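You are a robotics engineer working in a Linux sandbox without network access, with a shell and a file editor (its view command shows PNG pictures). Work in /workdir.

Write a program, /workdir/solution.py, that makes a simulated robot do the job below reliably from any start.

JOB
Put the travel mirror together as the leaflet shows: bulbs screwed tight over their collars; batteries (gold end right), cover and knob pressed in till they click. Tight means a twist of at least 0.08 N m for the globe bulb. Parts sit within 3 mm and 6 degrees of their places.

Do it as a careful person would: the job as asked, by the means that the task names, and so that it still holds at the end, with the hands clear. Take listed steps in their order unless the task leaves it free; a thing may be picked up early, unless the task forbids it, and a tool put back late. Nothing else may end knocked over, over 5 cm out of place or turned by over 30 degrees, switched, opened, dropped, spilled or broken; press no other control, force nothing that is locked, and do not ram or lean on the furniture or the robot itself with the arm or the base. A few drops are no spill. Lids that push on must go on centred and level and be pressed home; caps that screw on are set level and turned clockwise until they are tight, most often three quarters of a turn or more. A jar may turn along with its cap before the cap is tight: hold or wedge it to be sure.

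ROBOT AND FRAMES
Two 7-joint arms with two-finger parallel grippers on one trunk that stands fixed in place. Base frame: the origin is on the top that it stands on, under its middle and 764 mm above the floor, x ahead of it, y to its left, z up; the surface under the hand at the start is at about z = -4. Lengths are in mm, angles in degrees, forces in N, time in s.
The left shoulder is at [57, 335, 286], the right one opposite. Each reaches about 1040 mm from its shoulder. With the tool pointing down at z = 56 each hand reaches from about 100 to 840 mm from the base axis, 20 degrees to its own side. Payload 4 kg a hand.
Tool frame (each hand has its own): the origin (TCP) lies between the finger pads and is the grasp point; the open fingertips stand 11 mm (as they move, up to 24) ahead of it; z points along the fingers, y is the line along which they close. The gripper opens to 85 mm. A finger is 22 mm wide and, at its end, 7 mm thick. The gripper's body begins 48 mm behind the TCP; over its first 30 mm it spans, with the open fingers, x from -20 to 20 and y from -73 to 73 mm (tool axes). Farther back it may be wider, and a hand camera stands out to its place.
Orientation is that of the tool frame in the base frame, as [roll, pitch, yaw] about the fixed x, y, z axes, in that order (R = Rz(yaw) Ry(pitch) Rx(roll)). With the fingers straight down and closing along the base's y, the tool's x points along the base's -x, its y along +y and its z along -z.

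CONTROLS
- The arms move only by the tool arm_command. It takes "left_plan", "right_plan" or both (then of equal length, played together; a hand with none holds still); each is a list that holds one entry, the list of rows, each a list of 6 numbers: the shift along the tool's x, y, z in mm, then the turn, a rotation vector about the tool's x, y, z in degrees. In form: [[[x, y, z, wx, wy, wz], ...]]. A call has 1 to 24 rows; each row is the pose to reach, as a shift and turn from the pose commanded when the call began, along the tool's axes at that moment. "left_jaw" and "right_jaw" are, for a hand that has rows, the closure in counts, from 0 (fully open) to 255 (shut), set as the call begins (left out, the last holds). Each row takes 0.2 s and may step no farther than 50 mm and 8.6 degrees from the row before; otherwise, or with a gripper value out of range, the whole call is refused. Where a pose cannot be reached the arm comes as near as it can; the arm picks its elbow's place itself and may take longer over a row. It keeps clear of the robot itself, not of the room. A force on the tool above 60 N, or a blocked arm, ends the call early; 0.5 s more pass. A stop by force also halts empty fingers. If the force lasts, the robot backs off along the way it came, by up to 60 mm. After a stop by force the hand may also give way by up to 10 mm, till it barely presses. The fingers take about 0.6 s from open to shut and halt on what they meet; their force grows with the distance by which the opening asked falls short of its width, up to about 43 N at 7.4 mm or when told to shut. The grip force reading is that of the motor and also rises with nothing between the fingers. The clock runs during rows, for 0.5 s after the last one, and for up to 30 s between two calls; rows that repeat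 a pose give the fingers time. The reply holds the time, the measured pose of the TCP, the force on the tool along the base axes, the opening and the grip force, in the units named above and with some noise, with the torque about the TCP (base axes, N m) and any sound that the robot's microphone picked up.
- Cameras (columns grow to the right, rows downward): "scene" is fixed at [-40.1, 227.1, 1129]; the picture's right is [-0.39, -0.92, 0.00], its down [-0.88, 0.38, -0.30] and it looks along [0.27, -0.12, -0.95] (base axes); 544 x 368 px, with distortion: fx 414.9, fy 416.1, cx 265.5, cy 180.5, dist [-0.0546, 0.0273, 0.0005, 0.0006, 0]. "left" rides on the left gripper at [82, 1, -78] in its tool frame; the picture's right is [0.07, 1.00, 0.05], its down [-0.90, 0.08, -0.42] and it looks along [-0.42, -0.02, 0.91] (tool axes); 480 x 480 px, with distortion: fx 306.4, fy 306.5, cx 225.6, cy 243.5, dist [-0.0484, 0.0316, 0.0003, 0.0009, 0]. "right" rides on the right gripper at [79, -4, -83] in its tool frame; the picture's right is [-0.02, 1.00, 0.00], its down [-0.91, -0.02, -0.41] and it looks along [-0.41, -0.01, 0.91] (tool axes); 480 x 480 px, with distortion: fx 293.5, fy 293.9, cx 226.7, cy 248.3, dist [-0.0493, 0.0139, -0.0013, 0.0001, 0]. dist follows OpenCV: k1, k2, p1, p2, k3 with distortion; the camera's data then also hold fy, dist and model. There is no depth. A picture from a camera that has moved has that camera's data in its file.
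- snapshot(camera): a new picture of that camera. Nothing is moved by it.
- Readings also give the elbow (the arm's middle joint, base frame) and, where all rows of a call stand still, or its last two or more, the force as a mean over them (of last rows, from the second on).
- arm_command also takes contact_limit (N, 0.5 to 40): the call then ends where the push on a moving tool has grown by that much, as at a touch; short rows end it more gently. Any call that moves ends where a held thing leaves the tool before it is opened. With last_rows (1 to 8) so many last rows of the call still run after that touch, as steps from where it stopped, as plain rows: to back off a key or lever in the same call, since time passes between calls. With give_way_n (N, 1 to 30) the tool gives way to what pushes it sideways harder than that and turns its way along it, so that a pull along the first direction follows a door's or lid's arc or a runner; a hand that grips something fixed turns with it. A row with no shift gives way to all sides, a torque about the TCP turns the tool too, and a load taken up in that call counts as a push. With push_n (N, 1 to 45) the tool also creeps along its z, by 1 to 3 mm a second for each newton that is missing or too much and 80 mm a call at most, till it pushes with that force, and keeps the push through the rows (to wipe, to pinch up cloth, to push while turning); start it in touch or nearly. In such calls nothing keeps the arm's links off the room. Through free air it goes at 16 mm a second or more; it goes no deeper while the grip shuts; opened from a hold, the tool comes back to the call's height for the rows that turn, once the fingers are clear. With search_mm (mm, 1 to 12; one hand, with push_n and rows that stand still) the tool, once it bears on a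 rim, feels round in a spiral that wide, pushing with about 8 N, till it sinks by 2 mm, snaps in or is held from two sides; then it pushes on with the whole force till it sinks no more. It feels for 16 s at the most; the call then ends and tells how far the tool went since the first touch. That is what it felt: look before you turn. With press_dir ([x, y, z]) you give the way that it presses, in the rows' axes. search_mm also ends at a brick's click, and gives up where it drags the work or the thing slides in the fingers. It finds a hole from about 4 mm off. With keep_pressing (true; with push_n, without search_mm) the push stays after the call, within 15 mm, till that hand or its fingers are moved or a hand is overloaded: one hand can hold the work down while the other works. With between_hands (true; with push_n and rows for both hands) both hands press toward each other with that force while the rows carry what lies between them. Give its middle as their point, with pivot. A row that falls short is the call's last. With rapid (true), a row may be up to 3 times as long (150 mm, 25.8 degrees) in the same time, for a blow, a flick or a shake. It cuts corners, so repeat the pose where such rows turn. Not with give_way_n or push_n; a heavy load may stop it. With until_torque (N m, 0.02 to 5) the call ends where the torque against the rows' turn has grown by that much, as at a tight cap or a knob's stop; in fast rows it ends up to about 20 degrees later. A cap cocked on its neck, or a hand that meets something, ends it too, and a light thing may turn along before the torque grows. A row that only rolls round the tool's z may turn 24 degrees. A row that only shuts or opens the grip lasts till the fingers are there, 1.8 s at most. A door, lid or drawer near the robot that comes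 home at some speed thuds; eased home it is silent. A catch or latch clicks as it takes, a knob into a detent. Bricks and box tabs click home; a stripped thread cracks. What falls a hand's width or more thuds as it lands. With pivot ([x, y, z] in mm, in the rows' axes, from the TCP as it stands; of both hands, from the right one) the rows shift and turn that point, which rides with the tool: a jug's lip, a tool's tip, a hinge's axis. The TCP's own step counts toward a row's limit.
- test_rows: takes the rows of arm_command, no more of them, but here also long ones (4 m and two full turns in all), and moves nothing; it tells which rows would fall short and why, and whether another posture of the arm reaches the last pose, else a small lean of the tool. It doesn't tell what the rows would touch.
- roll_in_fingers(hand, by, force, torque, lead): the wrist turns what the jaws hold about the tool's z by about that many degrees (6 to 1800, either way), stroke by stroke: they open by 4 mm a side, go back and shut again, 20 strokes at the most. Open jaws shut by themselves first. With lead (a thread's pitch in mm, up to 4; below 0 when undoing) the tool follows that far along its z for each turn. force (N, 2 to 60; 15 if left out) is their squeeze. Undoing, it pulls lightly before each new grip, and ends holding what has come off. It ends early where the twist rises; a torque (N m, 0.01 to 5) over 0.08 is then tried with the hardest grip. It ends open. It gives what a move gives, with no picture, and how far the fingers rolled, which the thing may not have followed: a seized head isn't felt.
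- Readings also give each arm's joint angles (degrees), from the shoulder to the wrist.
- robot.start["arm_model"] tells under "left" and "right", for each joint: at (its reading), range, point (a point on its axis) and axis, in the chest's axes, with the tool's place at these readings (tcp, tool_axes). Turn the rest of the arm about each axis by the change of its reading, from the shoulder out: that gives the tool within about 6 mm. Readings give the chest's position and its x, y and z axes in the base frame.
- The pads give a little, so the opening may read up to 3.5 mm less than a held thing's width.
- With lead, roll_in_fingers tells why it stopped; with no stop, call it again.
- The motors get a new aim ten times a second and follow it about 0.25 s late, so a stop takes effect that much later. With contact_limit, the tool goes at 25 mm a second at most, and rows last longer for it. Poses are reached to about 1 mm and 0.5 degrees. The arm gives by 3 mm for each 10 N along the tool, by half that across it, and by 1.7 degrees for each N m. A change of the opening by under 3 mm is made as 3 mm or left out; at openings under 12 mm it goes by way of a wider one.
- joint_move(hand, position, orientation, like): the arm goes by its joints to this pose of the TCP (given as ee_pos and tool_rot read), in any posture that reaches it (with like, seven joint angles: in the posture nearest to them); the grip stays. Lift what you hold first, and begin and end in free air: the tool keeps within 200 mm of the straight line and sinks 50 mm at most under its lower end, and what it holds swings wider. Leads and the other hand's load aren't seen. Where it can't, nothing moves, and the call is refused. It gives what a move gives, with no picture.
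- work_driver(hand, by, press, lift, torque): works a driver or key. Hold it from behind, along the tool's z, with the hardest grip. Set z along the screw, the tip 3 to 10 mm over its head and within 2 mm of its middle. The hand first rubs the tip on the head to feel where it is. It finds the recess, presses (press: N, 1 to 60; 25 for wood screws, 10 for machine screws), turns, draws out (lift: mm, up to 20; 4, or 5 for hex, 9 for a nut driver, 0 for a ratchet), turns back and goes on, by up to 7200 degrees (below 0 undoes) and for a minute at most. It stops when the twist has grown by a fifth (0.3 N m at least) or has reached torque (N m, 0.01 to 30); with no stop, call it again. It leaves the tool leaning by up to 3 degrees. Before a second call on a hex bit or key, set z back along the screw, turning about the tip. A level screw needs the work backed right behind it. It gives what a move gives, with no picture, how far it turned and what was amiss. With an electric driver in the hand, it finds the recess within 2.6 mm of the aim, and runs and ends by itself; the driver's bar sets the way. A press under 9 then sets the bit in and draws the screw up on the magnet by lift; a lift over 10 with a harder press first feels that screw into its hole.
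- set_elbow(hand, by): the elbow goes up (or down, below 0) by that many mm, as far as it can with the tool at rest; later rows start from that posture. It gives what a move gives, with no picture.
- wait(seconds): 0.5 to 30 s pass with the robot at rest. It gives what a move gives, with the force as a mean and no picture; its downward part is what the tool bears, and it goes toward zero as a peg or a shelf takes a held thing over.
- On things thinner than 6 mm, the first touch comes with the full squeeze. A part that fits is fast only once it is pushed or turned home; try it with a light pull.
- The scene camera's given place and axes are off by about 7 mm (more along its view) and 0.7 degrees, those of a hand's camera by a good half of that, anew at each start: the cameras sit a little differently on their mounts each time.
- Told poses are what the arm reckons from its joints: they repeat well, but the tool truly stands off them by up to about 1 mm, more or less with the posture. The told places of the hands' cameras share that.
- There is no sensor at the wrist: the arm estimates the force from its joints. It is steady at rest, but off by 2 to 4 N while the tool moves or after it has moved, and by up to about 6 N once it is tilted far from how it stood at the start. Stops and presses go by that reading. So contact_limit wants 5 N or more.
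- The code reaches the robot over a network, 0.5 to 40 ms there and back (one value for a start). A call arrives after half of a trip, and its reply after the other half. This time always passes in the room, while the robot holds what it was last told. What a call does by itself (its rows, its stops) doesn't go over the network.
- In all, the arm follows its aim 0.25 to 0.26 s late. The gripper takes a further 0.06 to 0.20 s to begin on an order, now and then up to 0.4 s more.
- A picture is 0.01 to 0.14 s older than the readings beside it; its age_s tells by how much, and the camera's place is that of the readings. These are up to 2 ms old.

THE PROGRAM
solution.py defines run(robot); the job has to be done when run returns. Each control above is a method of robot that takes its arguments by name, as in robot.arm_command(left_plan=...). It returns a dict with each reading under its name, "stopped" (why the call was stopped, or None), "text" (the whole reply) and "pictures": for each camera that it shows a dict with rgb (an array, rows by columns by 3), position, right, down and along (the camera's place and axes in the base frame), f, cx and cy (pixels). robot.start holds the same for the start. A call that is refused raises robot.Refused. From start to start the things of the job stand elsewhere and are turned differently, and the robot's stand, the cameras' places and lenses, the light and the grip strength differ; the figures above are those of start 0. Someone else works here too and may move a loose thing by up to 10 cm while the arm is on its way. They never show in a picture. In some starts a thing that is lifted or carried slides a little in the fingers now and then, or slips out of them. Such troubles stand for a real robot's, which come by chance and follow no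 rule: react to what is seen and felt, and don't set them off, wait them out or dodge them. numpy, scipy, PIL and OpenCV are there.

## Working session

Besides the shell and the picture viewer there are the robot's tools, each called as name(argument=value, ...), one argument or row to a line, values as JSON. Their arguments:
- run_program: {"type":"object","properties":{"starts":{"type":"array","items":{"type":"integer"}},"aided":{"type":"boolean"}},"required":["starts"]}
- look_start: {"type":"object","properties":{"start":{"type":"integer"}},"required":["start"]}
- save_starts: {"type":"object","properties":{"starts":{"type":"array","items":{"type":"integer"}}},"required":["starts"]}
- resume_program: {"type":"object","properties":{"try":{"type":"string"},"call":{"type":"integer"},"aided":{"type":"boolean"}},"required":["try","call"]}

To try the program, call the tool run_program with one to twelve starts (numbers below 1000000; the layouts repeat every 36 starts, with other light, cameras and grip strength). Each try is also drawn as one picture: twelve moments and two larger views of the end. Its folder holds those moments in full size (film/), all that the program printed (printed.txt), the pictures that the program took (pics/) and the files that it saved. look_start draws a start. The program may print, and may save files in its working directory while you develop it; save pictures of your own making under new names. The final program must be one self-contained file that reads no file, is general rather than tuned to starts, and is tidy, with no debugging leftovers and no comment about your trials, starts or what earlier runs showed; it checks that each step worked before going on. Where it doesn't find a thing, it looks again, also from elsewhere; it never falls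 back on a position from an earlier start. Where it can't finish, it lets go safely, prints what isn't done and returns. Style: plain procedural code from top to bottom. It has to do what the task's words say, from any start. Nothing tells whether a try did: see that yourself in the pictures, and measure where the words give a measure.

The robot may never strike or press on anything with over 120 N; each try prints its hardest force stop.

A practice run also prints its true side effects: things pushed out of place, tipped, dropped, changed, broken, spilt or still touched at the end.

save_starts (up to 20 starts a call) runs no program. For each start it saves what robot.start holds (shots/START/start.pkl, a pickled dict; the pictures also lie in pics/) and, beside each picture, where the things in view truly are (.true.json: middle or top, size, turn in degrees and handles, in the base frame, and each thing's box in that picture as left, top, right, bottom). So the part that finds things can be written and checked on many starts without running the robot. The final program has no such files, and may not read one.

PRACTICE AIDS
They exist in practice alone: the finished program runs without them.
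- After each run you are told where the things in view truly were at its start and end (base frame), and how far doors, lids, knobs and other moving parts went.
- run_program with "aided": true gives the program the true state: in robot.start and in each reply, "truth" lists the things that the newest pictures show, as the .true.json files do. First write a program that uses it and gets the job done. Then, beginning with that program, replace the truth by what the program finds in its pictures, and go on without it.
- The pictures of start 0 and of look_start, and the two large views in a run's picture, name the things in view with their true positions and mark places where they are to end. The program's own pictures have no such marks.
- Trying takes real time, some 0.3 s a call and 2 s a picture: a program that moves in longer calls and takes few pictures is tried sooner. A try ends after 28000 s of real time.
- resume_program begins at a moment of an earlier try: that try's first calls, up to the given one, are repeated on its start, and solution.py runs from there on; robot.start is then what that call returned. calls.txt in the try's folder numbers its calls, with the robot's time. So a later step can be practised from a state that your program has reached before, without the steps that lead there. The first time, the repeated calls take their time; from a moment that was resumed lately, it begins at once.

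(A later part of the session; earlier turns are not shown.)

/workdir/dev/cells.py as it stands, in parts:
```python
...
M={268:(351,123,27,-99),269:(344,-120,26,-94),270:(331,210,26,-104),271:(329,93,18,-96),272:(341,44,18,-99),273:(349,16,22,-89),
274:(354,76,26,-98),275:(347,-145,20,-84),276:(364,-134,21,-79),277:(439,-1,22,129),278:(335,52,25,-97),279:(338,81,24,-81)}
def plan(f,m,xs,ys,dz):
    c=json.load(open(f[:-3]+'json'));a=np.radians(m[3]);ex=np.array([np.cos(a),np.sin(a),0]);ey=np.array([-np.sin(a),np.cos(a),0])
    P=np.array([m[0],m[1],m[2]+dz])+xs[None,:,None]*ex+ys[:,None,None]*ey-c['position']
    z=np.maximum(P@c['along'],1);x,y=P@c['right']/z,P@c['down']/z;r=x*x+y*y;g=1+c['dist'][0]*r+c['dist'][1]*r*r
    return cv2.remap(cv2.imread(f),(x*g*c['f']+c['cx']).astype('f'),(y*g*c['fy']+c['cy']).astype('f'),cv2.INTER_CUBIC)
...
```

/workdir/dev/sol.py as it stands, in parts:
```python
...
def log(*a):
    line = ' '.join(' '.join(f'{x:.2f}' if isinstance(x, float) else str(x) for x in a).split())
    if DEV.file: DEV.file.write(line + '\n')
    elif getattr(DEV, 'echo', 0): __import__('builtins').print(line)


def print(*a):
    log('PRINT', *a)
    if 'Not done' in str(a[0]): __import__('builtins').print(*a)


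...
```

View /workdir/v/a.png

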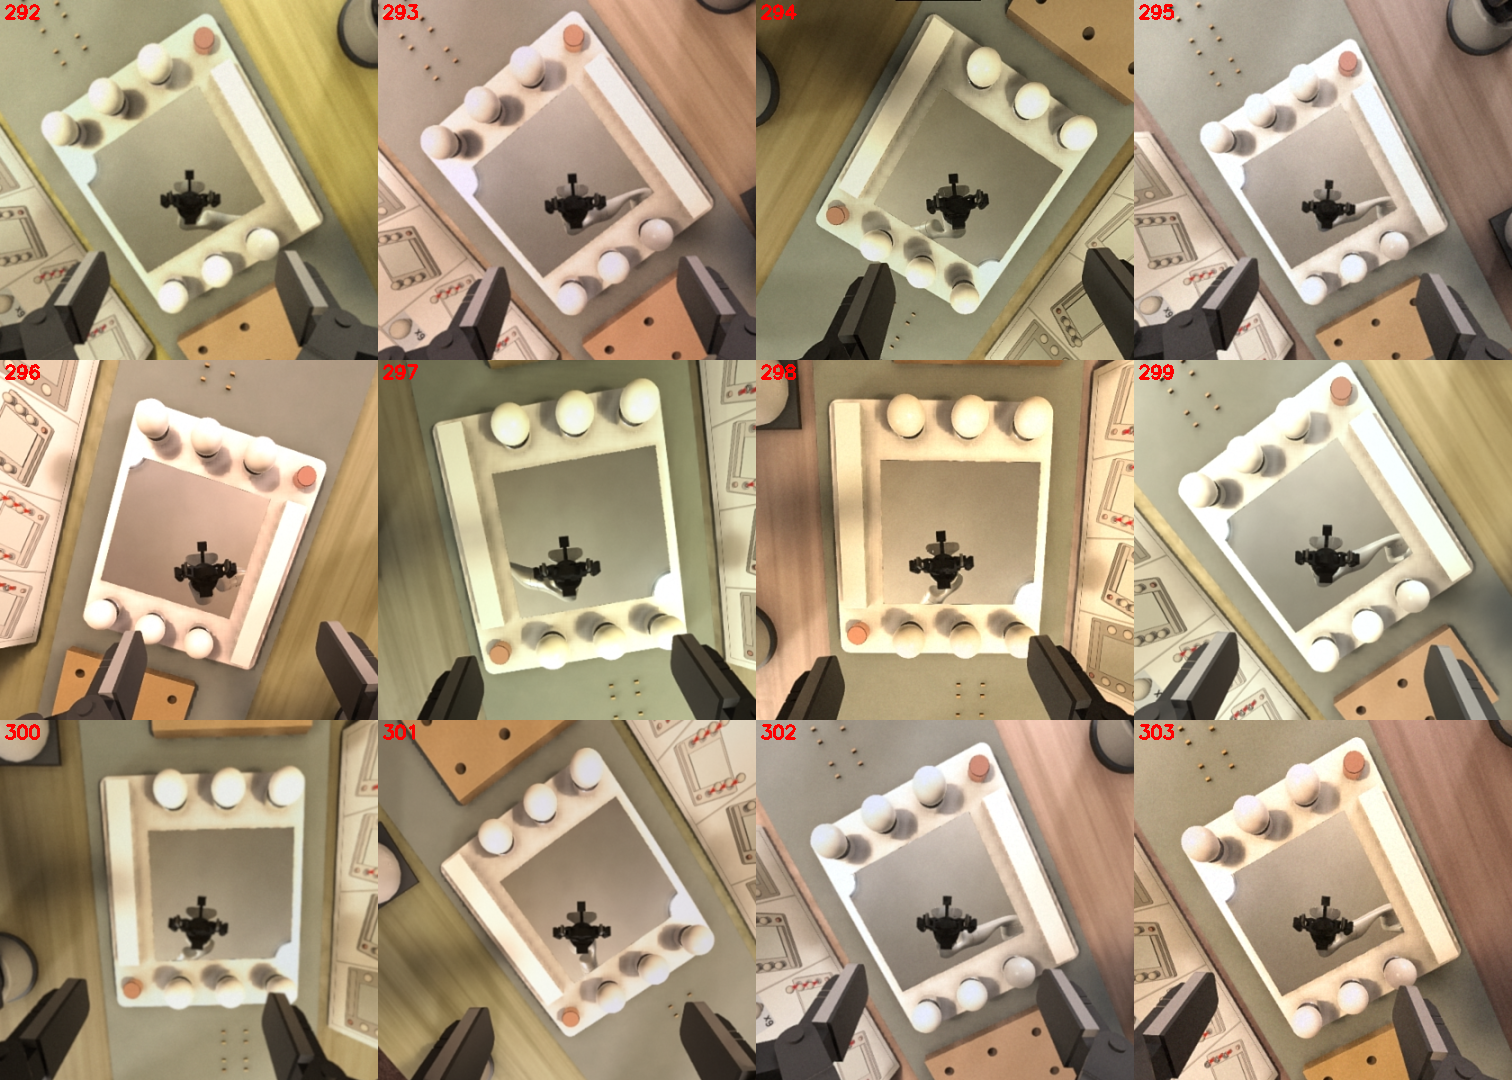

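```bash
cd /workdir; python3 - <<'E'
import re
s=open('dev/cells.py').read()
a=s.index('M={');b=s.index('def plan')
s=s[:a]+"M={292:(330,41,21,-88),293:(317,130,27,-82),294:(306,41,18,-93),295:(323,100,22,-89),296:(376,-111,24,-77),297:(374,-325,25,-81),298:(294,143,20,-90),299:(325,131,25,-84),300:(306,107,20,-88),301:(308,131,24,-85),302:(328,72,19,-93),303:(365,92,19,-93)}\n"+s[b:].replace('031_','040_')
open('dev/cells.py','w').write(s)
E
python3 dev/cells.py; cmp solution.py dev/final_040.py && cmp solution.py runs/040_start303/solution.py && echo same; grep -n "open(\|pickle\|truth\|#dev" solution.py
```

```text
same
```

View /workdir/v/a.png

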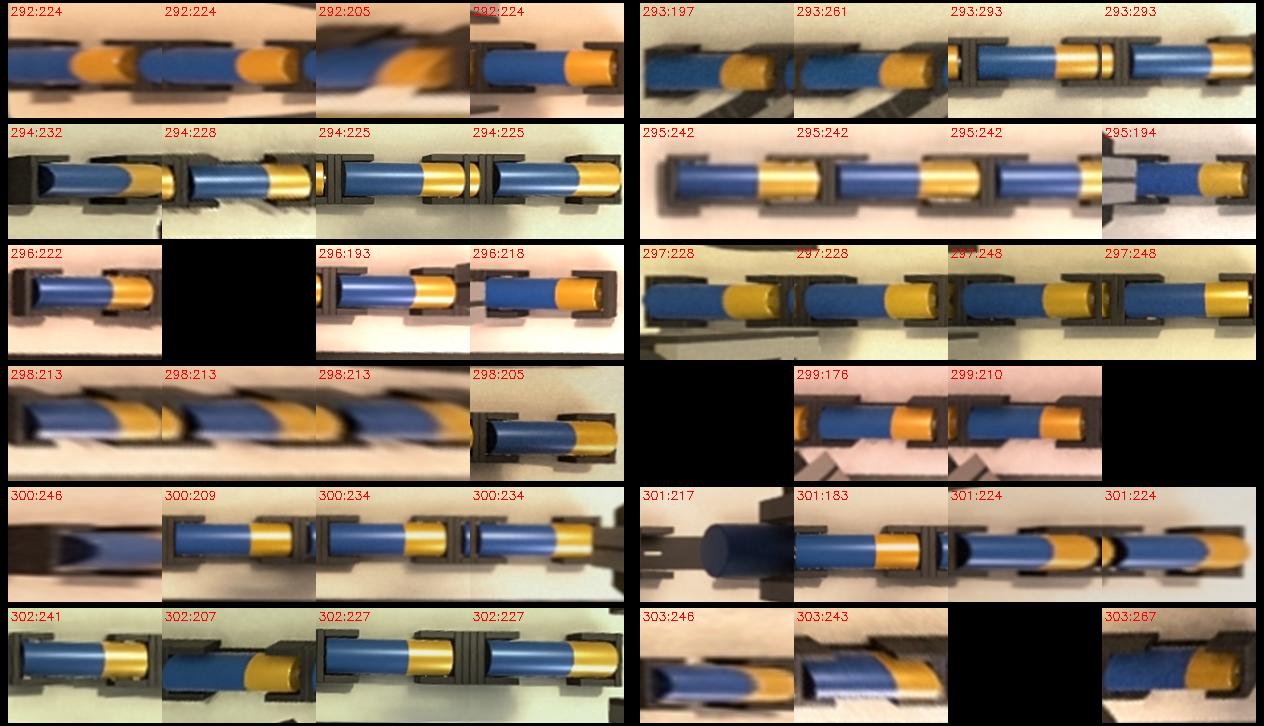

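```bash
cd /workdir; cat > /tmp/b.py <<'E'
src=open('dev/cells.py').read().split('out=[]')[0];exec(src)
rows=[]
for s in (296,299,300,301,303):
    m=M[s];fs=sorted((f for f in glob.glob(f'runs/040_start{s}/pics/*.png') if 'scene' not in f),key=lambda f:int(os.path.basename(f).split('_')[0]))[:110]
    xs,ys=np.arange(-160,110,.55),np.arange(-80,-126,-.55);c=[]
    for f in fs:
        t=plan(f,m,xs,ys,12);b=(np.log((t[...,0]+15.)/(t[...,2]+15.))>.25)[28:58].mean()
        cv2.putText(t,f'{s}:'+os.path.basename(f)[:3],(2,12),0,.4,(0,0,255));c.append((b,t))
    c=[t for _,t in sorted(c,key=lambda x:-x[0])[:6]]
    rows+=[np.hstack(c[:3]),np.pad(np.hstack(c[3:]),((0,10),(0,0),(0,0)))]
cv2.imwrite('v/a.png',np.vstack(rows))
E
python3 /tmp/b.py
```

```text
(no output)
```

View /workdir/v/a.png

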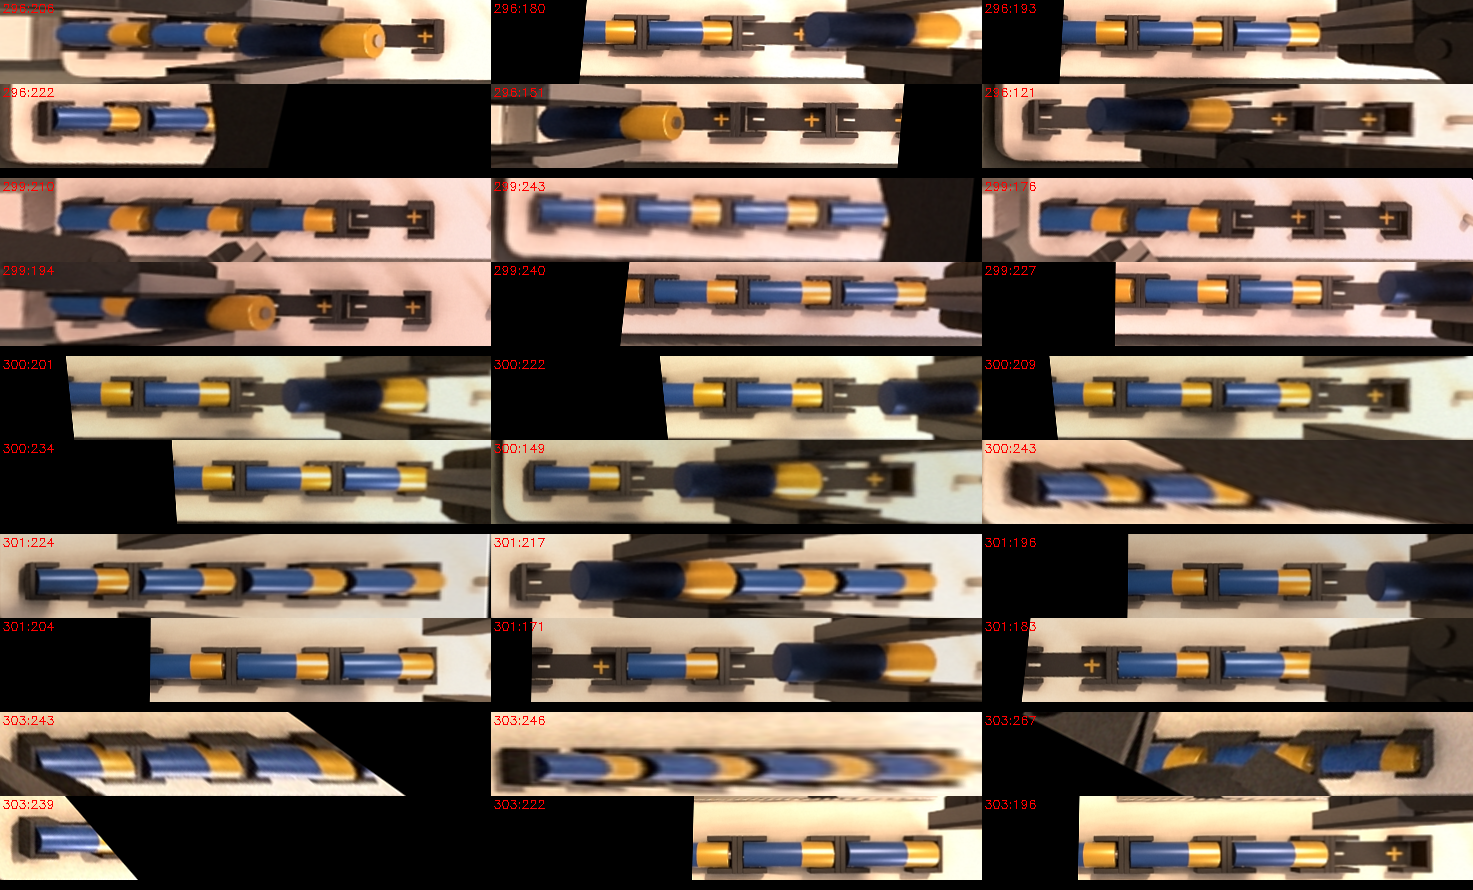

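```bash
cd /workdir; cmp solution.py runs/040_start303/solution.py && echo "identical to the tried version"; python3 -c "import solution; print(solution.run)"; grep -n "^import\|^from\|^TIGHT" solution.py; cat runs/040_start*/printed.txt | sort | uniq -c
```

```text
identical to the tried version
<function run at 0x7f828cd1e660>
7:from types import SimpleNamespace
9:import cv2
10:import numpy as np
11:from numpy.linalg import inv, norm
12:from scipy.interpolate import RegularGridInterpolator
13:from scipy.ndimage import distance_transform_edt, label
14:from scipy.spatial.transform import Rotation
40:TIGHT = 0.25  # N m: well over the 0.08 that is asked for, and over the reading's drift
      1 Trouble: the battery is no longer where it was
      1 Trouble: the bulb does not go into its socket
      1 Trouble: the bulb is no longer where it was
      8 Trouble: the bulb is not where it was seen
      1 Trouble: the collar does not go over its socket
      2 Trouble: the collar is no longer where it was
      1 Trouble: the collar is not where it was seen
      3 Trouble: the cover did not click
      1 Trouble: the cover is no longer where it was
      1 Trouble: the fingers met something on their way to the cover
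      1 Trouble: the knob is no longer where it was
      3 Trouble: the part slipped out of the fingers
```

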